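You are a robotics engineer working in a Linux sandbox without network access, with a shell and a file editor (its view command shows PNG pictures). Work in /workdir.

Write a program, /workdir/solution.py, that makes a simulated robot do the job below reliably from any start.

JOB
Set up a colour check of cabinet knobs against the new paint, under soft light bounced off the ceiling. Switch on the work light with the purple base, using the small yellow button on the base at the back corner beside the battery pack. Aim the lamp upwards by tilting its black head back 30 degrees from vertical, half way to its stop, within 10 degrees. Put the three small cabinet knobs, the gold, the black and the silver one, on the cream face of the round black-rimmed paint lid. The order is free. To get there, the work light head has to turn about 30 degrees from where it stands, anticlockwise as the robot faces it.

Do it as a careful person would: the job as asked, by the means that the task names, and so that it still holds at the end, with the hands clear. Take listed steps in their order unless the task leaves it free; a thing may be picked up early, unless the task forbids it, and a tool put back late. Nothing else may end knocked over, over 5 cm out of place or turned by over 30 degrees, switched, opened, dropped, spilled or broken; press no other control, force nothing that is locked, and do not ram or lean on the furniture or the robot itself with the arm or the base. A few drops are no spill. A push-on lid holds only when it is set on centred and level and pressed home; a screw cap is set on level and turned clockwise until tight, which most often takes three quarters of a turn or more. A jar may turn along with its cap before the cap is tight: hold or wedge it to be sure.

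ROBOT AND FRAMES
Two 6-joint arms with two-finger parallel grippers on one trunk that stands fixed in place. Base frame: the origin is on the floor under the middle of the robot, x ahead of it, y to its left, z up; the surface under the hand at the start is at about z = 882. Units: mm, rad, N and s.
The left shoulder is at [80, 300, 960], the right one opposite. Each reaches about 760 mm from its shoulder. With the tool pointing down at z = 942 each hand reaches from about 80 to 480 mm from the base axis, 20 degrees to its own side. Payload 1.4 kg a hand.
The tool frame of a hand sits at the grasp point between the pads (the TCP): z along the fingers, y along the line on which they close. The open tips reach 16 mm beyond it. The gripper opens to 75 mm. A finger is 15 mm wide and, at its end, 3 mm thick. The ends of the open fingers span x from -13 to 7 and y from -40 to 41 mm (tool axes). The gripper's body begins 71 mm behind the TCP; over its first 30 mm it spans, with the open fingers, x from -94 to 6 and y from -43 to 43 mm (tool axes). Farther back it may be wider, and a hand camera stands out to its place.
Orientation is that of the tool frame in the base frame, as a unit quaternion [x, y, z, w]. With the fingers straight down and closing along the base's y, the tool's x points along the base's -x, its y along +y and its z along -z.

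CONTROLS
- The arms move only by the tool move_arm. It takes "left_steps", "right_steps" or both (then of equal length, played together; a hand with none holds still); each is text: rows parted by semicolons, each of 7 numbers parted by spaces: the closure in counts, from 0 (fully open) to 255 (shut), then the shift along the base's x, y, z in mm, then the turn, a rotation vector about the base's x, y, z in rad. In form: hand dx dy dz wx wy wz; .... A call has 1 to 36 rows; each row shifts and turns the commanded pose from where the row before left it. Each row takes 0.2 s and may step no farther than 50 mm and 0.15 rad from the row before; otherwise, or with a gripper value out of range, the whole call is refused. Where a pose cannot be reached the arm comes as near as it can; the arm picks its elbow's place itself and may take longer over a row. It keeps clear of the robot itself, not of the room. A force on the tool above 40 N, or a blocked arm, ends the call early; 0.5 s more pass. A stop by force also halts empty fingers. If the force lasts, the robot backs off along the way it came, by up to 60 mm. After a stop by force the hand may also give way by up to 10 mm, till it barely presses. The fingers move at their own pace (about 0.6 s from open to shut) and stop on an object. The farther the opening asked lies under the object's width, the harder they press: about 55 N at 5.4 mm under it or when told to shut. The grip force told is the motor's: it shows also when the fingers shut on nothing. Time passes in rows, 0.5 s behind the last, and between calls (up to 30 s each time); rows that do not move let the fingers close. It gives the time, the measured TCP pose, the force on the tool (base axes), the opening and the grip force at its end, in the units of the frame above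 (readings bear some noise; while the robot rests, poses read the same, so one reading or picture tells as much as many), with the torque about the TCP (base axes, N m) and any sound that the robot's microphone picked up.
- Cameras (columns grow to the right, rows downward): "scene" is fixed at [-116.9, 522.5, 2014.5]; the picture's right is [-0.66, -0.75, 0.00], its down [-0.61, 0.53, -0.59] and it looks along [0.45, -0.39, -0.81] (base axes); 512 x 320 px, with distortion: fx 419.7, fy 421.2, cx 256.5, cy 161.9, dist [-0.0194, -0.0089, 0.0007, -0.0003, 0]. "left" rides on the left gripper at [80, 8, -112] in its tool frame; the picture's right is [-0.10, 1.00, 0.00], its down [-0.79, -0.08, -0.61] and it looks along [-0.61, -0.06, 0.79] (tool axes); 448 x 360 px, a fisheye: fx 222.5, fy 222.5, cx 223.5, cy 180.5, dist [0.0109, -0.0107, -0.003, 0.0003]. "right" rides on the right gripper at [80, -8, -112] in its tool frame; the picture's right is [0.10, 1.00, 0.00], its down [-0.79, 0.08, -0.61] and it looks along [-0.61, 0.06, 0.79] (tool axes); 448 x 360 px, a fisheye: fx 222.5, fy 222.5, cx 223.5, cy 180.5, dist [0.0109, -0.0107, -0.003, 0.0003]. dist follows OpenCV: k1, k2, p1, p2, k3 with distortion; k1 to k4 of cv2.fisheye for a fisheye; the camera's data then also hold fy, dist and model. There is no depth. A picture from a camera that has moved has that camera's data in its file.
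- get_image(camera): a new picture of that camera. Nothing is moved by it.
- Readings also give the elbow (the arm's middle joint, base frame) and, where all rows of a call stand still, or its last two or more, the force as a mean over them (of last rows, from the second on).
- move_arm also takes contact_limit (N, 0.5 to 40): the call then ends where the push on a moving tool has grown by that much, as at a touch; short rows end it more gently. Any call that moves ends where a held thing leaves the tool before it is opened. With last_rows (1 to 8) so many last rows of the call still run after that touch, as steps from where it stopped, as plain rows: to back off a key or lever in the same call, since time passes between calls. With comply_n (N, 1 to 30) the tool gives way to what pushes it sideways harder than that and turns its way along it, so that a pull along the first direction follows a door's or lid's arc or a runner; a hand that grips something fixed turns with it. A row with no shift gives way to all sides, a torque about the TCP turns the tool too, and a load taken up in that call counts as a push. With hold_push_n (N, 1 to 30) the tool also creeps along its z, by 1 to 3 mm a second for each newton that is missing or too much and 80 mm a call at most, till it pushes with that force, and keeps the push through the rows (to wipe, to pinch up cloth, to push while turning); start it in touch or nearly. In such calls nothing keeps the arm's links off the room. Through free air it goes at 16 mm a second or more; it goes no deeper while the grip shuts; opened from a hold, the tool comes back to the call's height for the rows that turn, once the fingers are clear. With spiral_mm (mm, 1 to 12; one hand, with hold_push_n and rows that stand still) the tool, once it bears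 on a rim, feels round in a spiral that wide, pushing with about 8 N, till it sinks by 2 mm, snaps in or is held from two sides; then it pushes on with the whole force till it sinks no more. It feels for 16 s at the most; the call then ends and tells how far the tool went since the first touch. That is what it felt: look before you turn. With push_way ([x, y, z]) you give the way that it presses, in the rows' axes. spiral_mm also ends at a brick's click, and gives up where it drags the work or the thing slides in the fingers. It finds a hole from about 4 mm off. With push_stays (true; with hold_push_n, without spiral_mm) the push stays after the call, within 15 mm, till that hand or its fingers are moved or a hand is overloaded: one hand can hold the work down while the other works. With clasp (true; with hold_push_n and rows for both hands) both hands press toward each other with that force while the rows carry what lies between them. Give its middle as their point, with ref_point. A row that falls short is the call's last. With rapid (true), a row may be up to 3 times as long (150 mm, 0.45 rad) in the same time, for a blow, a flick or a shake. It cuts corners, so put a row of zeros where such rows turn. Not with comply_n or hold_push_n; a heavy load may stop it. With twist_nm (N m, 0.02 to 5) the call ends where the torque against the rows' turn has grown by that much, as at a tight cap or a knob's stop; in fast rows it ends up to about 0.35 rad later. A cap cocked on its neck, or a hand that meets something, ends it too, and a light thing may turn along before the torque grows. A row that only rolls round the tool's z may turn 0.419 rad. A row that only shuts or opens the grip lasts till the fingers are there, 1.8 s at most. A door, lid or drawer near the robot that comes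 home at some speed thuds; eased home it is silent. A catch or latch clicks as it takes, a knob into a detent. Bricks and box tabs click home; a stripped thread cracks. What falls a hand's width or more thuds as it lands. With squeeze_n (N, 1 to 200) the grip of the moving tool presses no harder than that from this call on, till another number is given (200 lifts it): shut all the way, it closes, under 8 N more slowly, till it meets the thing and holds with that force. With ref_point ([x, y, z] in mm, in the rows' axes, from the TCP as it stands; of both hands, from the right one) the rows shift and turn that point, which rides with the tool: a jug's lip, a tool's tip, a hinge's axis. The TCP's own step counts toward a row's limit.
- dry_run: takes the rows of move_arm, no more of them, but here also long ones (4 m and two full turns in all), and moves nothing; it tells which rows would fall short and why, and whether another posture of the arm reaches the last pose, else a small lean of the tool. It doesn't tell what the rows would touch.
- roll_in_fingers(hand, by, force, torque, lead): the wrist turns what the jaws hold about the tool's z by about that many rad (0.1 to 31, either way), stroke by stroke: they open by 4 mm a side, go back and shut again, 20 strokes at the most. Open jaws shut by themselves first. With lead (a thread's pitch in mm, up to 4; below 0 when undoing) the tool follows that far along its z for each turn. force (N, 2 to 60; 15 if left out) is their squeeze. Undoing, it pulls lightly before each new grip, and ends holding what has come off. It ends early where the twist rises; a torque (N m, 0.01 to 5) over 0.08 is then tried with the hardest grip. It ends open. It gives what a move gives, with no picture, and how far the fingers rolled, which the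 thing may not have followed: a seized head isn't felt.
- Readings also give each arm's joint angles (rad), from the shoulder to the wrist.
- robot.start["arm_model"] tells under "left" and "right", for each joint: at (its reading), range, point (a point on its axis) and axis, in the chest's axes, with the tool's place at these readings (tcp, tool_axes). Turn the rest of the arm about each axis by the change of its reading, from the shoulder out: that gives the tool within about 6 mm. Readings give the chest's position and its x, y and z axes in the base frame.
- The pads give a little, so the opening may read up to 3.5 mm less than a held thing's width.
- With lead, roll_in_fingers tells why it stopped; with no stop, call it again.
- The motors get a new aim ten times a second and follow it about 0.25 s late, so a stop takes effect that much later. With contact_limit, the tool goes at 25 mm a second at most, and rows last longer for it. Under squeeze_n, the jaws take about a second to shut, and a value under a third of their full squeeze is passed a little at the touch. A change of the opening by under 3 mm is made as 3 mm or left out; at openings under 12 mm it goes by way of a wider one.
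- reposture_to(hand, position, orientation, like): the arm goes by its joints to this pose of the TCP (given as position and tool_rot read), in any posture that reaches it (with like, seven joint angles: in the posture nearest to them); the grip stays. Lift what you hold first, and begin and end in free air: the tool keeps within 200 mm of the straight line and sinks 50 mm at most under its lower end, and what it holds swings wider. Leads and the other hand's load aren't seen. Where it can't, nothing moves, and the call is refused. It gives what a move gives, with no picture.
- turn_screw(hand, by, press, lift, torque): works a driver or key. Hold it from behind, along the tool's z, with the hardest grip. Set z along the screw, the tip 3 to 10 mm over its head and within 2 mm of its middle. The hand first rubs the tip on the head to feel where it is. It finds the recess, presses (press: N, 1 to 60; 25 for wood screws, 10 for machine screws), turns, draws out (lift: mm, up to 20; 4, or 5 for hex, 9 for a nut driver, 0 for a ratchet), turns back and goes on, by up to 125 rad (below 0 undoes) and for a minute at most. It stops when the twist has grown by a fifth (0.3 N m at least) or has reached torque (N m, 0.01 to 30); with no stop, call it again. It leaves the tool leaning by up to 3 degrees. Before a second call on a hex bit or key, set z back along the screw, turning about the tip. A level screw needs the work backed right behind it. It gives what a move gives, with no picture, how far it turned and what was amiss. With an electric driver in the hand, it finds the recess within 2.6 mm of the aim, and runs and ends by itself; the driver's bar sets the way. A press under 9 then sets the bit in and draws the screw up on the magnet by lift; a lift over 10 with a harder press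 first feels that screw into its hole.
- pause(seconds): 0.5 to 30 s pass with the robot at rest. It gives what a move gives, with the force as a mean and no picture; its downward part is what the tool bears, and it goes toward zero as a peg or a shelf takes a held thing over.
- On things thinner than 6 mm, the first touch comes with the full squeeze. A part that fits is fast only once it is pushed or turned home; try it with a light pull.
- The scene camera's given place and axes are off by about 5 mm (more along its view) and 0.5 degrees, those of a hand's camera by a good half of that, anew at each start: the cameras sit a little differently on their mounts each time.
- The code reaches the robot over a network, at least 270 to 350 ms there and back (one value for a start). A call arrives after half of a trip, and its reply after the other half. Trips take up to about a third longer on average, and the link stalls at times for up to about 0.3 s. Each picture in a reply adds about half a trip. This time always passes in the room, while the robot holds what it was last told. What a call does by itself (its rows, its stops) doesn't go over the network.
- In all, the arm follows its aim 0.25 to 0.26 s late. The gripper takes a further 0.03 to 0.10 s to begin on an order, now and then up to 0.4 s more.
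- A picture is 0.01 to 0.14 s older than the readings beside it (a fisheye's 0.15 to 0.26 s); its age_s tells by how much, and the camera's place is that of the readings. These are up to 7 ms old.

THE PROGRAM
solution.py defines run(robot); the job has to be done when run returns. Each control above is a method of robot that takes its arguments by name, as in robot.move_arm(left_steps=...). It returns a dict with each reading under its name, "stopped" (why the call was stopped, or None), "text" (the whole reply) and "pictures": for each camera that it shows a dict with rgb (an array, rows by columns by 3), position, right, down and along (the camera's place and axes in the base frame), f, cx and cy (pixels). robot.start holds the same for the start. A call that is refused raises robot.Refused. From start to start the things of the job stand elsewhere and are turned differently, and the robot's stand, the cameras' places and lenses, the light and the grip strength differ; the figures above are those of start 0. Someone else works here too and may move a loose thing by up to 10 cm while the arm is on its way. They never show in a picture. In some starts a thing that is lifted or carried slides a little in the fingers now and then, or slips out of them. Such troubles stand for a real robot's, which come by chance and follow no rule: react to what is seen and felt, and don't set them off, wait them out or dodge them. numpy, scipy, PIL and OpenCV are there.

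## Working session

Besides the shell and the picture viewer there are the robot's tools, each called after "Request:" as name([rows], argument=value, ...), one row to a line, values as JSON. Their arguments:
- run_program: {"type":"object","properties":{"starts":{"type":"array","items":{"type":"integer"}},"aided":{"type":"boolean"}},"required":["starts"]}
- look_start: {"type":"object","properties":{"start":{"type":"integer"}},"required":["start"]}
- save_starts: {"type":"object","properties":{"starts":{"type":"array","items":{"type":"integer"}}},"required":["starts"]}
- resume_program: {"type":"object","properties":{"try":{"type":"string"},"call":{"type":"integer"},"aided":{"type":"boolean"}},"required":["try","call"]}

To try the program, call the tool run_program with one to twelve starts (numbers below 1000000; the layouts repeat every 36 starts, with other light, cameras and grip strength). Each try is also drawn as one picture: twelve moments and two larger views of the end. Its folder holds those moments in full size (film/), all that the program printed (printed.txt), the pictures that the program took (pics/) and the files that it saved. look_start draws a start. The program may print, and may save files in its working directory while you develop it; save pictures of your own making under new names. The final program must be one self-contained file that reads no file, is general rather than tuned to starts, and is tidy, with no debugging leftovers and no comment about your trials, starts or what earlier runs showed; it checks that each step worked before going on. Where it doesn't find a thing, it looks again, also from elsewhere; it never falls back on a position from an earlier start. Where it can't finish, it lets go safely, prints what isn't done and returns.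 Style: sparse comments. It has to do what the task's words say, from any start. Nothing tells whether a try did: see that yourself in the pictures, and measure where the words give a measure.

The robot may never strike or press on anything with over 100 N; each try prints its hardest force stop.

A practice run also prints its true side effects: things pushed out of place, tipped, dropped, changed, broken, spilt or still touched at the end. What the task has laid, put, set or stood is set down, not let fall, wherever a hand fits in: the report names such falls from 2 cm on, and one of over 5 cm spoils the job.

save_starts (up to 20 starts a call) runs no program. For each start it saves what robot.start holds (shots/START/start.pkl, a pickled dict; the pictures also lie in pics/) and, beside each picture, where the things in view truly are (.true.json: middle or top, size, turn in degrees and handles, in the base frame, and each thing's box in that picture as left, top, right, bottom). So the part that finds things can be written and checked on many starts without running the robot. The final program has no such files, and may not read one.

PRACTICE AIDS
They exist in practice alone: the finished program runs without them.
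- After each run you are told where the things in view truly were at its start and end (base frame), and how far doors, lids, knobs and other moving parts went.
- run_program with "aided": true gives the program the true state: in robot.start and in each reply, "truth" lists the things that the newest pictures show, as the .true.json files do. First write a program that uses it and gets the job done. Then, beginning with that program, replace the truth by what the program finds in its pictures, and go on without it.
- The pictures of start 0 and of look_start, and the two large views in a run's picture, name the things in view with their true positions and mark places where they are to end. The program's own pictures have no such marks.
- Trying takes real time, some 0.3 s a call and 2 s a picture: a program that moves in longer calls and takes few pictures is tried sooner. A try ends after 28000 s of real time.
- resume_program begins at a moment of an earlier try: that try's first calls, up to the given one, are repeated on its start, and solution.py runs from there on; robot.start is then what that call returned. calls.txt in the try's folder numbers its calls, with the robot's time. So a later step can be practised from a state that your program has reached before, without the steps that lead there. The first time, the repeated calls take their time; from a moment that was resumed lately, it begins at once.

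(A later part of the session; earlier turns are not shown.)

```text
truly, at the end (base frame, mm): work light button middle [553.0, 212.0, 948.0], slid to -0.0 (shut 0.0, open 3.0); work light head middle [609.0, 91.0, 1030.0], turned to 28.6 degrees (shut 0.0, open 60.0); cabinet knob middle [636.0, -88.0, 936.0], turned -60.0 degrees; paint can lid middle [635.0, -122.0, 918.0], turned -90.0 degrees; cabinet knob middle [650.0, -134.0, 936.0], turned -50.0 degrees; cabinet knob middle [602.0, -126.0, 936.0], turned -91.0 degrees; paint brush middle [498.0, -505.0, 959.0], turned -170.0 degrees; roller cover middle [502.0, -591.0, 982.0], turned -162.0 degrees; flat screwdriver middle [529.0, -222.0, 929.0], turned 18.0 degrees; cardboard insert middle [555.0, -550.0, 935.0], turned -169.0 degrees; painting set box middle [555.0, -550.0, 949.0], turned -169.0 degrees; dishwasher cancel button middle [388.0, -445.0, 755.0], slid to -0.0 (shut 0.0, open 3.0); dishwasher start button middle [388.0, -385.0, 755.0], slid to -0.0 (shut 0.0, open 3.0); dishwasher rinse button middle [388.0, -325.0, 755.0], slid to -0.0 (shut 0.0, open 3.0); plaster flake middle [287.0, -752.0, 916.0], turned -40.0 degrees; crumpled shrink wrap middle [410.0, -766.0, 929.0], its own corners [[324.0, -705.0, 921.0], [352.0, -840.0, 923.0], [479.0, -819.0, 917.0], [462.0, -701.0, 915.0]], 47% lying open
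truly, parts that move: work light button slides from 0 (shut) to 3 (open) mm: -0 at the start, -0 to 2.1 on the way, -0 at the end; work light head turns from 0 (shut) to 60 (open) degrees: 0 at the start, 0 to 28.6 on the way, 28.6 at the end; dishwasher rinse button slides from 0 (shut) to 3 (open) mm: -0 at the start, -0 to -0 on the way, -0 at the end; dishwasher start button slides from 0 (shut) to 3 (open) mm: -0 at the start, -0 to -0 on the way, -0 at the end; dishwasher cancel button slides from 0 (shut) to 3 (open) mm: -0 at the start, -0 to -0 on the way, -0 at the end; peninsula top drawer slides from 0 (shut) to 400 (open) mm: 0 at the start, 0 to 0 on the way, 0 at the end

start 83: the program ran to its end; ended at 416 s after 191 calls; force stops 0; side effects: none; picture: runs/024_start83/film.png
truly, at the start (base frame, mm): work light button middle [553.0, 12.0, 948.0], slid to -0.0 (shut 0.0, open 3.0); work light head middle [609.0, -109.0, 1030.0], turned to 0.0 degrees (shut 0.0, open 60.0); cabinet knob middle [422.0, -292.0, 929.0], turned -119.0 degrees; paint can lid middle [635.0, -322.0, 918.0], turned -90.0 degrees; cabinet knob middle [405.0, -116.0, 929.0], turned -26.0 degrees; cabinet knob middle [490.0, -336.0, 929.0], turned 110.0 degrees; flat screwdriver middle [529.0, -422.0, 929.0], turned 18.0 degrees; terry rag middle [540.0, 364.0, 927.0], its own corners [[456.0, 401.0, 922.0], [426.0, 358.0, 925.0], [596.0, 360.0, 933.0], [644.0, 413.0, 919.0]], 35% lying open; dishwasher rinse button middle [388.0, -525.0, 755.0], slid to -0.0 (shut 0.0, open 3.0); dishwasher start button middle [388.0, -585.0, 755.0], slid to -0.0 (shut 0.0, open 3.0); peninsula top drawer middle [605.0, 176.0, 774.0], slid to 0.0 (shut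 0.0, open 400.0); work light middle [570.0, -70.0, 980.0], turned 45.0 degrees; battery pack middle [545.0, -45.0, 968.0], turned 45.0 degrees; dishwasher cancel button middle [388.0, -645.0, 755.0], slid to -0.0 (shut 0.0, open 3.0); small terry rag middle [690.0, 301.0, 929.0], its own corners [[719.0, 398.0, 921.0], [686.0, 390.0, 933.0], [666.0, 215.0, 925.0], [719.0, 201.0, 918.0]], 33% lying open; dishwasher door middle [417.0, -395.0, 496.0], turned to -0.0 degrees (shut 0.0, open 88.0)
truly, at the end (base frame, mm): work light button middle [553.0, 12.0, 948.0], slid to -0.0 (shut 0.0, open 3.0); work light head middle [609.0, -109.0, 1030.0], turned to 30.8 degrees (shut 0.0, open 60.0); cabinet knob middle [642.0, -340.0, 936.0], turned -124.0 degrees; paint can lid middle [635.0, -322.0, 918.0], turned -90.0 degrees; cabinet knob middle [605.0, -313.0, 936.0], turned -55.0 degrees; cabinet knob middle [643.0, -289.0, 936.0], turned 116.0 degrees; flat screwdriver middle [529.0, -422.0, 929.0], turned 18.0 degrees; paint brush middle [498.0, -705.0, 959.0], turned -170.0 degrees; terry rag middle [540.0, 364.0, 927.0], its own corners [[456.0, 401.0, 922.0], [426.0, 358.0, 925.0], [596.0, 360.0, 933.0], [644.0, 413.0, 919.0]], 35% lying open; paint pail middle [695.0, -475.0, 998.0], turned -90.0 degrees
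truly, parts that move: work light button slides from 0 (shut) to 3 (open) mm: -0 at the start, -0 to 2 on the way, -0 at the end; work light head turns from 0 (shut) to 60 (open) degrees: 0 at the start, 0 to 30.8 on the way, 30.8 at the end; dishwasher rinse button slides from 0 (shut) to 3 (open) mm: -0 at the start, -0 to -0 on the way, -0 at the end; dishwasher start button slides from 0 (shut) to 3 (open) mm: -0 at the start, -0 to -0 on the way, -0 at the end; peninsula top drawer slides from 0 (shut) to 400 (open) mm: 0 at the start, 0 to 0 on the way, 0 at the end; dishwasher cancel button slides from 0 (shut) to 3 (open) mm: -0 at the start, -0 to -0 on the way, -0 at the end; dishwasher door turns from 0 (shut) to 88 (open) degrees: -0 at the start, -0 to -0 on the way, -0 at the end

start 84: the program ran to its end; ended at 405 s after 196 calls; force stops 0; side effects: none; picture: runs/024_start84/film.png
truly, at the start (base frame, mm): work light button middle [553.0, 212.0, 948.0], slid to -0.0 (shut 0.0, open 3.0); work light head middle [609.0, 91.0, 1030.0], turned to 0.0 degrees (shut 0.0, open 60.0); cabinet knob middle [455.0, -85.0, 929.0], turned -75.0 degrees; paint can lid middle [635.0, -122.0, 918.0], turned -90.0 degrees; cabinet knob middle [419.0, -18.0, 929.0], turned -29.0 degrees; cabinet knob middle [515.0, -132.0, 929.0], turned 39.0 degrees; dishwasher rinse button middle [388.0, -325.0, 755.0], slid to -0.0 (shut 0.0, open 3.0); dishwasher start button middle [388.0, -385.0, 755.0], slid to -0.0 (shut 0.0, open 3.0); flat screwdriver middle [529.0, -222.0, 929.0], turned 18.0 degrees; dishwasher cancel button middle [388.0, -445.0, 755.0], slid to -0.0 (shut 0.0, open 3.0); paint brush middle [498.0, -505.0, 959.0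], turned -170.0 degrees; battery pack middle [545.0, 155.0, 968.0], turned 45.0 degrees; work light middle [570.0, 130.0, 980.0], turned 45.0 degrees; peninsula top drawer middle [605.0, 376.0, 774.0], slid to 0.0 (shut 0.0, open 400.0); terry rag middle [540.0, 564.0, 927.0], its own corners [[456.0, 601.0, 922.0], [426.0, 558.0, 925.0], [596.0, 560.0, 933.0], [644.0, 613.0, 919.0]], 35% lying open; painting set box middle [555.0, -550.0, 949.0], turned -169.0 degrees
truly, at the end (base frame, mm): work light button middle [553.0, 212.0, 948.0], slid to -0.0 (shut 0.0, open 3.0); work light head middle [608.0, 91.0, 1030.0], turned to 29.0 degrees (shut 0.0, open 60.0); cabinet knob middle [640.0, -139.0, 936.0], turned -89.0 degrees; paint can lid middle [635.0, -122.0, 918.0], turned -90.0 degrees; cabinet knob middle [597.0, -128.0, 936.0], turned -49.0 degrees; cabinet knob middle [624.0, -90.0, 936.0], turned 39.0 degrees; paint brush middle [498.0, -505.0, 959.0], turned -170.0 degrees; roller cover middle [502.0, -591.0, 982.0], turned -162.0 degrees; flat screwdriver middle [529.0, -222.0, 929.0], turned 18.0 degrees; cardboard insert middle [555.0, -550.0, 935.0], turned -169.0 degrees; painting set box middle [555.0, -550.0, 949.0], turned -169.0 degrees; dishwasher cancel button middle [388.0, -445.0, 755.0], slid to -0.0 (shut 0.0, open 3.0); dishwasher start button middle [388.0, -385.0, 755.0], slid to -0.0 (shut 0.0, open 3.0); plaster flake middle [287.0, -752.0, 916.0], turned -40.0 degrees; dishwasher rinse button middle [388.0, -325.0, 755.0], slid to -0.0 (shut 0.0, open 3.0); terry rag middle [540.0, 564.0, 927.0], its own corners [[456.0, 601.0, 922.0], [426.0, 558.0, 925.0], [596.0, 560.0, 933.0], [644.0, 613.0, 919.0]], 35% lying open
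truly, parts that move: work light button slides from 0 (shut) to 3 (open) mm: -0 at the start, -0 to 1.2 on the way, -0 at the end; work light head turns from 0 (shut) to 60 (open) degrees: 0 at the start, 0 to 29 on the way, 29 at the end; dishwasher rinse button slides from 0 (shut) to 3 (open) mm: -0 at the start, -0 to -0 on the way, -0 at the end; dishwasher start button slides from 0 (shut) to 3 (open) mm: -0 at the start, -0 to -0 on the way, -0 at the end; dishwasher cancel button slides from 0 (shut) to 3 (open) mm: -0 at the start, -0 to -0 on the way, -0 at the end; peninsula top drawer slides from 0 (shut) to 400 (open) mm: 0 at the start, 0 to 0 on the way, 0 at the end

start 85: the program ran to its end; ended at 413 s after 194 calls; force stops 0; side effects: none; picture: runs/024_start85/film.png
truly, at the start (base frame, mm): work light head middle [609.0, 141.0, 1030.0], turned to 0.0 degrees (shut 0.0, open 60.0); cabinet knob middle [517.0, -15.0, 929.0], turned -97.0 degrees; paint can lid middle [635.0, -72.0, 918.0], turned -90.0 degrees; cabinet knob middle [411.0, 146.0, 929.0], turned -46.0 degrees; cabinet knob middle [406.0, -69.0, 929.0], turned 65.0 degrees; dishwasher rinse button middle [388.0, -275.0, 755.0], slid to -0.0 (shut 0.0, open 3.0); dishwasher start button middle [388.0, -335.0, 755.0], slid to -0.0 (shut 0.0, open 3.0); dishwasher cancel button middle [388.0, -395.0, 755.0], slid to -0.0 (shut 0.0, open 3.0); flat screwdriver middle [529.0, -172.0, 929.0], turned 18.0 degrees; paint brush middle [498.0, -455.0, 959.0], turned -170.0 degrees; battery pack middle [545.0, 205.0, 968.0], turned 45.0 degrees; work light middle [570.0, 180.0, 980.0], turned 45.0 degrees; painting set box middle [555.0, -500.0, 949.0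], turned -169.0 degrees; cardboard insert middle [555.0, -500.0, 935.0], turned -169.0 degrees; roller cover middle [502.0, -541.0, 982.0], turned -162.0 degrees; peninsula top drawer middle [605.0, 426.0, 774.0], slid to 0.0 (shut 0.0, open 400.0)
truly, at the end (base frame, mm): work light button middle [553.0, 262.0, 948.0], slid to -0.0 (shut 0.0, open 3.0); work light head middle [610.0, 141.0, 1030.0], turned to 29.8 degrees (shut 0.0, open 60.0); cabinet knob middle [633.0, -40.0, 936.0], turned -104.0 degrees; paint can lid middle [635.0, -72.0, 918.0], turned -90.0 degrees; cabinet knob middle [597.0, -79.0, 936.0], turned -77.0 degrees; cabinet knob middle [642.0, -86.0, 936.0], turned 51.0 degrees; paint brush middle [498.0, -455.0, 959.0], turned -170.0 degrees; roller cover middle [502.0, -541.0, 982.0], turned -162.0 degrees; cardboard insert middle [555.0, -500.0, 935.0], turned -169.0 degrees; painting set box middle [555.0, -500.0, 949.0], turned -169.0 degrees; plaster flake middle [287.0, -702.0, 916.0], turned -40.0 degrees; flat screwdriver middle [529.0, -172.0, 929.0], turned 18.0 degrees; dishwasher cancel button middle [388.0, -395.0, 755.0], slid to -0.0 (shut 0.0, open 3.0); dishwasher start button middle [388.0, -335.0, 755.0], slid to -0.0 (shut 0.0, open 3.0); crumpled shrink wrap middle [410.0, -716.0, 929.0], its own corners [[324.0, -655.0, 921.0], [352.0, -790.0, 923.0], [479.0, -769.0, 917.0], [462.0, -651.0, 915.0]], 47% lying open; dishwasher rinse button middle [388.0, -275.0, 755.0], slid to -0.0 (shut 0.0, open 3.0)
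truly, parts that move: work light head turns from 0 (shut) to 60 (open) degrees: 0 at the start, 0 to 29.8 on the way, 29.8 at the end; dishwasher rinse button slides from 0 (shut) to 3 (open) mm: -0 at the start, -0 to -0 on the way, -0 at the end; dishwasher start button slides from 0 (shut) to 3 (open) mm: -0 at the start, -0 to -0 on the way, -0 at the end; dishwasher cancel button slides from 0 (shut) to 3 (open) mm: -0 at the start, -0 to -0 on the way, -0 at the end; peninsula top drawer slides from 0 (shut) to 400 (open) mm: 0 at the start, 0 to 0 on the way, 0 at the end; work light button slides from 0 (shut) to 3 (open) mm: -0 at the start, -0 to 2.6 on the way, -0 at the end

start 86: the program ran to its end; ended at 399 s after 191 calls; force stops 0; side effects: none; picture: runs/024_start86/film.png
truly, at the start (base frame, mm): work light button middle [553.0, 262.0, 948.0], slid to -0.0 (shut 0.0, open 3.0); work light head middle [609.0, 141.0, 1030.0], turned to 0.0 degrees (shut 0.0, open 60.0); cabinet knob middle [517.0, -19.0, 929.0], turned -176.0 degrees; paint can lid middle [635.0, -72.0, 918.0], turned -90.0 degrees; cabinet knob middle [436.0, 18.0, 929.0], turned 158.0 degrees; cabinet knob middle [410.0, -88.0, 929.0], turned -53.0 degrees; dishwasher rinse button middle [388.0, -275.0, 755.0], slid to -0.0 (shut 0.0, open 3.0); dishwasher start button middle [388.0, -335.0, 755.0], slid to -0.0 (shut 0.0, open 3.0); dishwasher cancel button middle [388.0, -395.0, 755.0], slid to -0.0 (shut 0.0, open 3.0); flat screwdriver middle [529.0, -172.0, 929.0], turned 18.0 degrees; paint brush middle [498.0, -455.0, 959.0], turned -170.0 degrees; battery pack middle [545.0, 205.0, 968.0], turned 45.0 degrees; work light middle [570.0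, 180.0, 980.0], turned 45.0 degrees; painting set box middle [555.0, -500.0, 949.0], turned -169.0 degrees; cardboard insert middle [555.0, -500.0, 935.0], turned -169.0 degrees; roller cover middle [502.0, -541.0, 982.0], turned -162.0 degrees
truly, at the end (base frame, mm): work light button middle [553.0, 262.0, 948.0], slid to -0.0 (shut 0.0, open 3.0); work light head middle [610.0, 142.0, 1030.0], turned to 29.0 degrees (shut 0.0, open 60.0); cabinet knob middle [622.0, -41.0, 936.0], turned 177.0 degrees; paint can lid middle [635.0, -72.0, 918.0], turned -90.0 degrees; cabinet knob middle [640.0, -88.0, 936.0], turned 137.0 degrees; cabinet knob middle [592.0, -83.0, 936.0], turned -62.0 degrees; paint brush middle [498.0, -455.0, 959.0], turned -170.0 degrees; roller cover middle [502.0, -541.0, 982.0], turned -162.0 degrees; plaster flake middle [287.0, -702.0, 916.0], turned -40.0 degrees; cardboard insert middle [555.0, -500.0, 935.0], turned -169.0 degrees; painting set box middle [555.0, -500.0, 949.0], turned -169.0 degrees; dishwasher cancel button middle [388.0, -395.0, 755.0], slid to -0.0 (shut 0.0, open 3.0); flat screwdriver middle [529.0, -172.0, 929.0], turned 18.0 degrees; crumpled shrink wrap middle [410.0, -716.0, 929.0], its own corners [[324.0, -655.0, 921.0], [352.0, -790.0, 923.0], [479.0, -769.0, 917.0], [462.0, -651.0, 915.0]], 47% lying open; dishwasher start button middle [388.0, -335.0, 755.0], slid to -0.0 (shut 0.0, open 3.0); dishwasher rinse button middle [388.0, -275.0, 755.0], slid to -0.0 (shut 0.0, open 3.0)
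truly, parts that move: work light button slides from 0 (shut) to 3 (open) mm: -0 at the start, -0 to 1.3 on the way, -0 at the end; work light head turns from 0 (shut) to 60 (open) degrees: 0 at the start, 0 to 29 on the way, 29 at the end; dishwasher rinse button slides from 0 (shut) to 3 (open) mm: -0 at the start, -0 to -0 on the way, -0 at the end; dishwasher start button slides from 0 (shut) to 3 (open) mm: -0 at the start, -0 to -0 on the way, -0 at the end; dishwasher cancel button slides from 0 (shut) to 3 (open) mm: -0 at the start, -0 to -0 on the way, -0 at the end; peninsula top drawer slides from 0 (shut) to 400 (open) mm: 0 at the start, 0 to 0 on the way, 0 at the end

start 87: the program ran to its end; ended at 395 s after 191 calls; force stops 0; side effects: none; picture: runs/024_start87/film.png
truly, at the start (base frame, mm): work light button middle [553.0, 212.0, 948.0], slid to -0.0 (shut 0.0, open 3.0); work light head middle [609.0, 91.0, 1030.0], turned to 0.0 degrees (shut 0.0, open 60.0); cabinet knob middle [514.0, -90.0, 929.0], turned 179.0 degrees; paint can lid middle [635.0, -122.0, 918.0], turned -90.0 degrees; cabinet knob middle [420.0, -32.0, 929.0], turned -157.0 degrees; cabinet knob middle [444.0, -118.0, 929.0], turned -174.0 degrees; dishwasher rinse button middle [388.0, -325.0, 755.0], slid to -0.0 (shut 0.0, open 3.0); dishwasher start button middle [388.0, -385.0, 755.0], slid to -0.0 (shut 0.0, open 3.0); flat screwdriver middle [529.0, -222.0, 929.0], turned 18.0 degrees; dishwasher cancel button middle [388.0, -445.0, 755.0], slid to -0.0 (shut 0.0, open 3.0); paint brush middle [498.0, -505.0, 959.0], turned -170.0 degrees; battery pack middle [545.0, 155.0, 968.0], turned 45.0 degrees; work light middle [570.0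, 130.0, 980.0], turned 45.0 degrees; peninsula top drawer middle [605.0, 376.0, 774.0], slid to 0.0 (shut 0.0, open 400.0); terry rag middle [540.0, 564.0, 927.0], its own corners [[456.0, 601.0, 922.0], [426.0, 558.0, 925.0], [596.0, 560.0, 933.0], [644.0, 613.0, 919.0]], 35% lying open; painting set box middle [555.0, -550.0, 949.0], turned -169.0 degrees
truly, at the end (base frame, mm): work light button middle [553.0, 212.0, 948.0], slid to -0.0 (shut 0.0, open 3.0); work light head middle [609.0, 91.0, 1030.0], turned to 28.7 degrees (shut 0.0, open 60.0); cabinet knob middle [638.0, -88.0, 936.0], turned 174.0 degrees; paint can lid middle [635.0, -122.0, 918.0], turned -90.0 degrees; cabinet knob middle [603.0, -122.0, 936.0], turned -175.0 degrees; cabinet knob middle [647.0, -136.0, 936.0], turned 176.0 degrees; paint brush middle [498.0, -505.0, 959.0], turned -170.0 degrees; flat screwdriver middle [529.0, -222.0, 929.0], turned 18.0 degrees; roller cover middle [502.0, -591.0, 982.0], turned -162.0 degrees; dishwasher start button middle [388.0, -385.0, 755.0], slid to -0.0 (shut 0.0, open 3.0); cardboard insert middle [555.0, -550.0, 935.0], turned -169.0 degrees; painting set box middle [555.0, -550.0, 949.0], turned -169.0 degrees; dishwasher rinse button middle [388.0, -325.0, 755.0], slid to -0.0 (shut 0.0, open 3.0); plaster flake middle [287.0, -752.0, 916.0], turned -40.0 degrees; crumpled shrink wrap middle [410.0, -766.0, 929.0], its own corners [[324.0, -705.0, 921.0], [352.0, -840.0, 923.0], [479.0, -819.0, 917.0], [462.0, -701.0, 915.0]], 47% lying open
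truly, parts that move: work light button slides from 0 (shut) to 3 (open) mm: -0 at the start, -0 to 1.5 on the way, -0 at the end; work light head turns from 0 (shut) to 60 (open) degrees: 0 at the start, 0 to 28.7 on the way, 28.7 at the end; dishwasher rinse button slides from 0 (shut) to 3 (open) mm: -0 at the start, -0 to -0 on the way, -0 at the end; dishwasher start button slides from 0 (shut) to 3 (open) mm: -0 at the start, -0 to -0 on the way, -0 at the end; dishwasher cancel button slides from 0 (shut) to 3 (open) mm: -0 at the start, -0 to -0 on the way, -0 at the end; peninsula top drawer slides from 0 (shut) to 400 (open) mm: 0 at the start, 0 to 0 on the way, 0 at the end

start 88: the program ran to its end; ended at 417 s after 191 calls; force stops 0; side effects: none; picture: runs/024_start88/film.png
truly, at the start (base frame, mm): work light button middle [553.0, 112.0, 948.0], slid to -0.0 (shut 0.0, open 3.0); work light head middle [609.0, -9.0, 1030.0], turned to 0.0 degrees (shut 0.0, open 60.0); cabinet knob middle [525.0, -128.0, 929.0], turned -117.0 degrees; paint can lid middle [635.0, -222.0, 918.0], turned -90.0 degrees; cabinet knob middle [410.0, -104.0, 929.0], turned 141.0 degrees; cabinet knob middle [457.0, -193.0, 929.0], turned -77.0 degrees; flat screwdriver middle [529.0, -322.0, 929.0], turned 18.0 degrees; dishwasher rinse button middle [388.0, -425.0, 755.0], slid to -0.0 (shut 0.0, open 3.0); dishwasher start button middle [388.0, -485.0, 755.0], slid to -0.0 (shut 0.0, open 3.0); dishwasher cancel button middle [388.0, -545.0, 755.0], slid to -0.0 (shut 0.0, open 3.0); terry rag middle [540.0, 464.0, 927.0], its own corners [[456.0, 501.0, 922.0], [426.0, 458.0, 925.0], [596.0, 460.0, 933.0], [644.0, 513.0, 919.0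]], 35% lying open; peninsula top drawer middle [605.0, 276.0, 774.0], slid to 0.0 (shut 0.0, open 400.0); battery pack middle [545.0, 55.0, 968.0], turned 45.0 degrees; paint brush middle [498.0, -605.0, 959.0], turned -170.0 degrees; work light middle [570.0, 30.0, 980.0], turned 45.0 degrees; small terry rag middle [690.0, 401.0, 929.0], its own corners [[719.0, 498.0, 921.0], [686.0, 490.0, 933.0], [666.0, 315.0, 925.0], [719.0, 301.0, 918.0]], 33% lying open
truly, at the end (base frame, mm): work light button middle [553.0, 112.0, 948.0], slid to -0.0 (shut 0.0, open 3.0); work light head middle [609.0, -9.0, 1030.0], turned to 28.7 degrees (shut 0.0, open 60.0); cabinet knob middle [638.0, -190.0, 936.0], turned -126.0 degrees; paint can lid middle [635.0, -222.0, 918.0], turned -90.0 degrees; cabinet knob middle [605.0, -217.0, 936.0], turned 122.0 degrees; cabinet knob middle [642.0, -237.0, 936.0], turned -84.0 degrees; flat screwdriver middle [529.0, -322.0, 929.0], turned 18.0 degrees; paint brush middle [498.0, -605.0, 959.0], turned -170.0 degrees; roller cover middle [502.0, -691.0, 982.0], turned -162.0 degrees; cardboard insert middle [555.0, -650.0, 935.0], turned -169.0 degrees; painting set box middle [555.0, -650.0, 949.0], turned -169.0 degrees
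truly, parts that move: work light button slides from 0 (shut) to 3 (open) mm: -0 at the start, -0 to 1.2 on the way, -0 at the end; work light head turns from 0 (shut) to 60 (open) degrees: 0 at the start, 0 to 28.7 on the way, 28.7 at the end; dishwasher rinse button slides from 0 (shut) to 3 (open) mm: -0 at the start, -0 to -0 on the way, -0 at the end; dishwasher start button slides from 0 (shut) to 3 (open) mm: -0 at the start, -0 to -0 on the way, -0 at the end; dishwasher cancel button slides from 0 (shut) to 3 (open) mm: -0 at the start, -0 to -0 on the way, -0 at the end; peninsula top drawer slides from 0 (shut) to 400 (open) mm: 0 at the start, 0 to 0 on the way, 0 at the end; dishwasher door turns from 0 (shut) to 88 (open) degrees: -0 at the start, -0 to -0 on the way, -0 at the end

start 89: the program ran to its end; ended at 400 s after 189 calls; force stops 0; side effects: none; picture: runs/024_start89/film.png
truly, at the start (base frame, mm): work light button middle [553.0, 212.0, 948.0], slid to -0.0 (shut 0.0, open 3.0); work light head middle [609.0, 91.0, 1030.0], turned to 0.0 degrees (shut 0.0, open 60.0); cabinet knob middle [513.0, -69.0, 929.0], turned -23.0 degrees; paint can lid middle [635.0, -122.0, 918.0], turned -90.0 degrees; cabinet knob middle [429.0, 72.0, 929.0], turned -151.0 degrees; cabinet knob middle [447.0, -108.0, 929.0], turned -27.0 degrees; dishwasher rinse button middle [388.0, -325.0, 755.0], slid to -0.0 (shut 0.0, open 3.0); dishwasher start button middle [388.0, -385.0, 755.0], slid to -0.0 (shut 0.0, open 3.0); flat screwdriver middle [529.0, -222.0, 929.0], turned 18.0 degrees; dishwasher cancel button middle [388.0, -445.0, 755.0], slid to -0.0 (shut 0.0, open 3.0); paint brush middle [498.0, -505.0, 959.0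], turned -170.0 degrees; battery pack middle [545.0, 155.0, 968.0], turned 45.0 degrees; work light middle [570.0, 130.0, 980.0], turned 45.0 degrees; peninsula top drawer middle [605.0, 376.0, 774.0], slid to 0.0 (shut 0.0, open 400.0); terry rag middle [540.0, 564.0, 927.0], its own corners [[456.0, 601.0, 922.0], [426.0, 558.0, 925.0], [596.0, 560.0, 933.0], [644.0, 613.0, 919.0]], 35% lying open; painting set box middle [555.0, -550.0, 949.0], turned -169.0 degrees
truly, at the end (base frame, mm): work light button middle [553.0, 212.0, 948.0], slid to -0.0 (shut 0.0, open 3.0); work light head middle [609.0, 91.0, 1030.0], turned to 28.9 degrees (shut 0.0, open 60.0); cabinet knob middle [634.0, -90.0, 936.0], turned -29.0 degrees; paint can lid middle [635.0, -122.0, 918.0], turned -90.0 degrees; cabinet knob middle [604.0, -124.0, 936.0], turned -179.0 degrees; cabinet knob middle [646.0, -135.0, 936.0], turned -38.0 degrees; paint brush middle [498.0, -505.0, 959.0], turned -170.0 degrees; roller cover middle [502.0, -591.0, 982.0], turned -162.0 degrees; flat screwdriver middle [529.0, -222.0, 929.0], turned 18.0 degrees; dishwasher start button middle [388.0, -385.0, 755.0], slid to -0.0 (shut 0.0, open 3.0); cardboard insert middle [555.0, -550.0, 935.0], turned -169.0 degrees; painting set box middle [555.0, -550.0, 949.0], turned -169.0 degrees; dishwasher rinse button middle [388.0, -325.0, 755.0], slid to -0.0 (shut 0.0, open 3.0); plaster flake middle [287.0, -752.0, 916.0], turned -40.0 degrees; terry rag middle [540.0, 564.0, 927.0], its own corners [[456.0, 601.0, 922.0], [426.0, 558.0, 925.0], [596.0, 560.0, 933.0], [644.0, 613.0, 919.0]], 35% lying open; crumpled shrink wrap middle [410.0, -766.0, 929.0], its own corners [[324.0, -705.0, 921.0],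 [352.0, -840.0, 923.0], [479.0, -819.0, 917.0], [462.0, -701.0, 915.0]], 47% lying open
truly, parts that move: work light button slides from 0 (shut) to 3 (open) mm: -0 at the start, -0 to 2.9 on the way, -0 at the end; work light head turns from 0 (shut) to 60 (open) degrees: 0 at the start, 0 to 28.9 on the way, 28.9 at the end; dishwasher rinse button slides from 0 (shut) to 3 (open) mm: -0 at the start, -0 to -0 on the way, -0 at the end; dishwasher start button slides from 0 (shut) to 3 (open) mm: -0 at the start, -0 to -0 on the way, -0 at the end; dishwasher cancel button slides from 0 (shut) to 3 (open) mm: -0 at the start, -0 to -0 on the way, -0 at the end; peninsula top drawer slides from 0 (shut) to 400 (open) mm: 0 at the start, 0 to 0 on the way, 0 at the end

start 90: the program ran to its end; ended at 405 s after 190 calls; force stops 0; side effects: none; picture: runs/024_start90/film.png
truly, at the start (base frame, mm): work light button middle [553.0, 212.0, 948.0], slid to -0.0 (shut 0.0, open 3.0); work light head middle [609.0, 91.0, 1030.0], turned to 0.0 degrees (shut 0.0, open 60.0); cabinet knob middle [512.0, -36.0, 929.0], turned -8.0 degrees; paint can lid middle [635.0, -122.0, 918.0], turned -90.0 degrees; cabinet knob middle [399.0, 93.0, 929.0], turned 107.0 degrees; cabinet knob middle [401.0, -139.0, 929.0], turned -13.0 degrees; dishwasher rinse button middle [388.0, -325.0, 755.0], slid to -0.0 (shut 0.0, open 3.0); dishwasher start button middle [388.0, -385.0, 755.0], slid to -0.0 (shut 0.0, open 3.0); flat screwdriver middle [529.0, -222.0, 929.0], turned 18.0 degrees; dishwasher cancel button middle [388.0, -445.0, 755.0], slid to -0.0 (shut 0.0, open 3.0); paint brush middle [498.0, -505.0, 959.0], turned -170.0 degrees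; battery pack middle [545.0, 155.0, 968.0], turned 45.0 degrees; work light middle [570.0, 130.0, 980.0], turned 45.0 degrees; peninsula top drawer middle [605.0, 376.0, 774.0], slid to 0.0 (shut 0.0, open 400.0); terry rag middle [540.0, 564.0, 927.0], its own corners [[456.0, 601.0, 922.0], [426.0, 558.0, 925.0], [596.0, 560.0, 933.0], [644.0, 613.0, 919.0]], 35% lying open; painting set box middle [555.0, -550.0, 949.0], turned -169.0 degrees
truly, at the end (base frame, mm): work light button middle [553.0, 212.0, 948.0], slid to -0.0 (shut 0.0, open 3.0); work light head middle [609.0, 91.0, 1030.0], turned to 29.2 degrees (shut 0.0, open 60.0); cabinet knob middle [633.0, -90.0, 936.0], turned -19.0 degrees; paint can lid middle [636.0, -122.0, 918.0], turned -90.0 degrees; cabinet knob middle [606.0, -120.0, 936.0], turned 76.0 degrees; cabinet knob middle [647.0, -135.0, 936.0], turned -23.0 degrees; paint brush middle [498.0, -505.0, 959.0], turned -170.0 degrees; roller cover middle [502.0, -591.0, 982.0], turned -162.0 degrees; flat screwdriver middle [529.0, -222.0, 929.0], turned 18.0 degrees; cardboard insert middle [555.0, -550.0, 935.0], turned -169.0 degrees; painting set box middle [555.0, -550.0, 949.0], turned -169.0 degrees; dishwasher start button middle [388.0, -385.0, 755.0], slid to -0.0 (shut 0.0, open 3.0); dishwasher rinse button middle [388.0, -325.0, 755.0], slid to -0.0 (shut 0.0, open 3.0); plaster flake middle [287.0, -752.0, 916.0], turned -40.0 degrees; terry rag middle [540.0, 564.0, 927.0], its own corners [[456.0, 601.0, 922.0], [426.0, 558.0, 925.0], [596.0, 560.0, 933.0], [644.0, 613.0, 919.0]], 35% lying open; crumpled shrink wrap middle [410.0, -766.0, 929.0], its own corners [[324.0, -705.0, 921.0], [352.0, -840.0, 923.0], [479.0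, -819.0, 917.0], [462.0, -701.0, 915.0]], 47% lying open
truly, parts that move: work light button slides from 0 (shut) to 3 (open) mm: -0 at the start, -0 to 1.5 on the way, -0 at the end; work light head turns from 0 (shut) to 60 (open) degrees: 0 at the start, 0 to 29.2 on the way, 29.2 at the end; dishwasher rinse button slides from 0 (shut) to 3 (open) mm: -0 at the start, -0 to -0 on the way, -0 at the end; dishwasher start button slides from 0 (shut) to 3 (open) mm: -0 at the start, -0 to -0 on the way, -0 at the end; dishwasher cancel button slides from 0 (shut) to 3 (open) mm: -0 at the start, -0 to -0 on the way, -0 at the end; peninsula top drawer slides from 0 (shut) to 400 (open) mm: 0 at the start, 0 to 0 on the way, 0 at the end
```

```bash
cd /workdir; ls runs/024_start79 runs/024_start79/film; ls runs/024_start79/pics | tail -6; wc -c runs/024_start*/printed.txt | tail -13; python3 -c "
from PIL import Image; print(Image.open('runs/024_start79/film.png').size)"
```

```text
runs/024_start79:
calls.txt
film
film.png
pics
printed.txt
solution.py

runs/024_start79/film:
00_0s.png
01_19s.png
02_37s.png
03_70s.png
04_95s.png
05_116s.png
06_146s.png
07_178s.png
08_222s.png
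09_277s.png
10_330s.png
11_400s.png
201_left.json
201_left.png
204_left.json
204_left.png
220_right.json
220_right.png
0 runs/024_start79/printed.txt
0 runs/024_start80/printed.txt
0 runs/024_start81/printed.txt
0 runs/024_start82/printed.txt
0 runs/024_start83/printed.txt
0 runs/024_start84/printed.txt
0 runs/024_start85/printed.txt
0 runs/024_start86/printed.txt
0 runs/024_start87/printed.txt
0 runs/024_start88/printed.txt
0 runs/024_start89/printed.txt
0 runs/024_start90/printed.txt
0 total
(1280, 1000)
```

View /workdir/runs/024_start79/film.png

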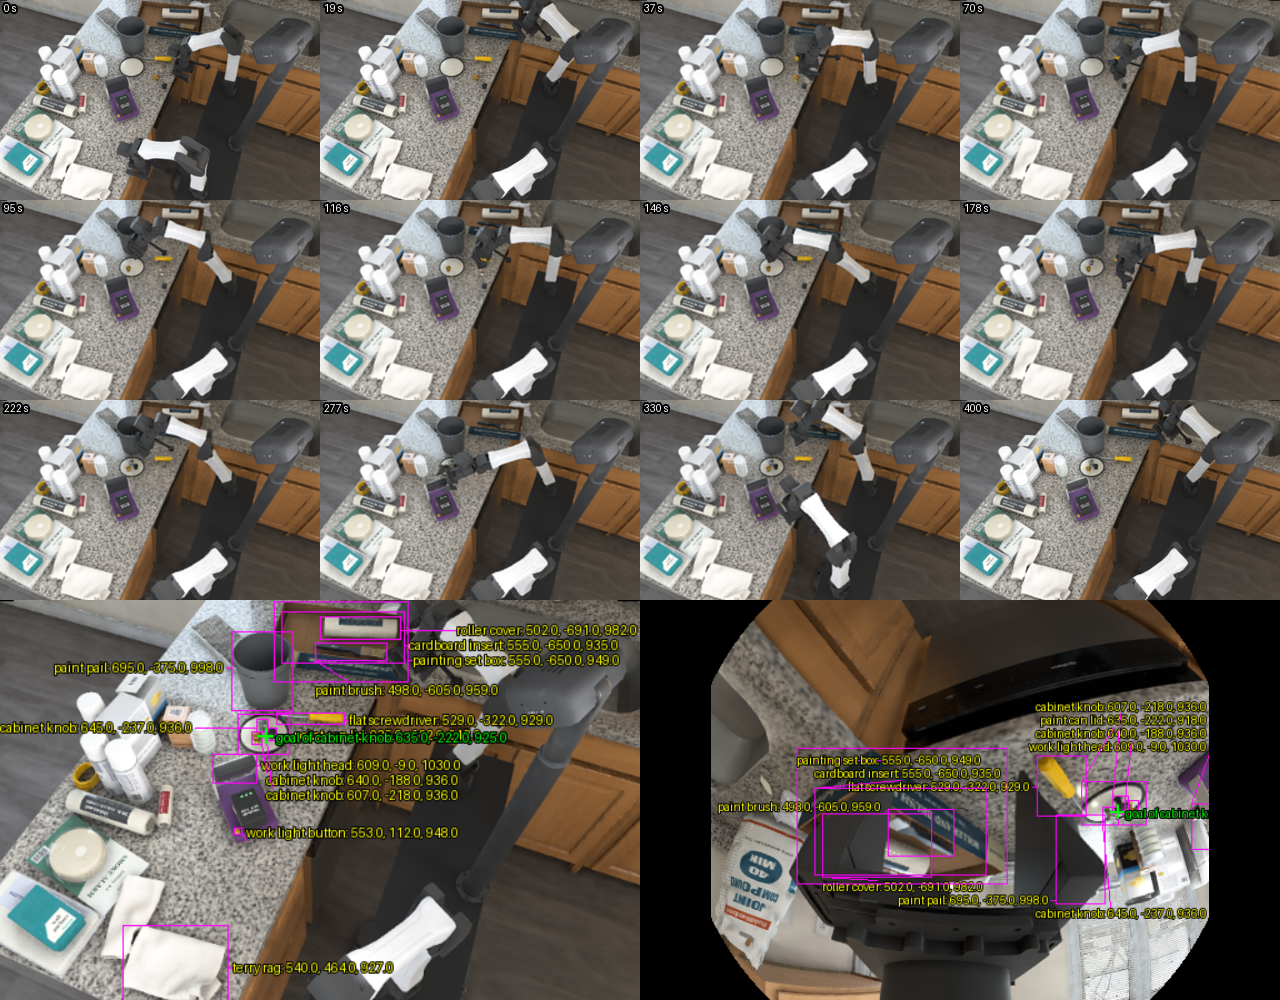

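```bash
cd /workdir; cat > dev/ends.py <<'P'
import sys,glob,cv2,numpy as np
ims=[]
for r in sys.argv[1:]:
    f=sorted(glob.glob(f'/workdir/runs/{r}/pics/*_right.png'))[-1]
    im=cv2.imread(f)[:300][::-1,::-1].copy(); cv2.putText(im,r[4:],(5,20),0,0.6,(0,255,255),2); ims.append(im)
while len(ims)%4: ims.append(ims[0]*0)
cv2.imwrite('/workdir/view/a.png',np.vstack([np.hstack(ims[i:i+4]) for i in range(0,len(ims),4)]))
P
python3 dev/ends.py 024_start{79..90}
```

```text
(no output)
```

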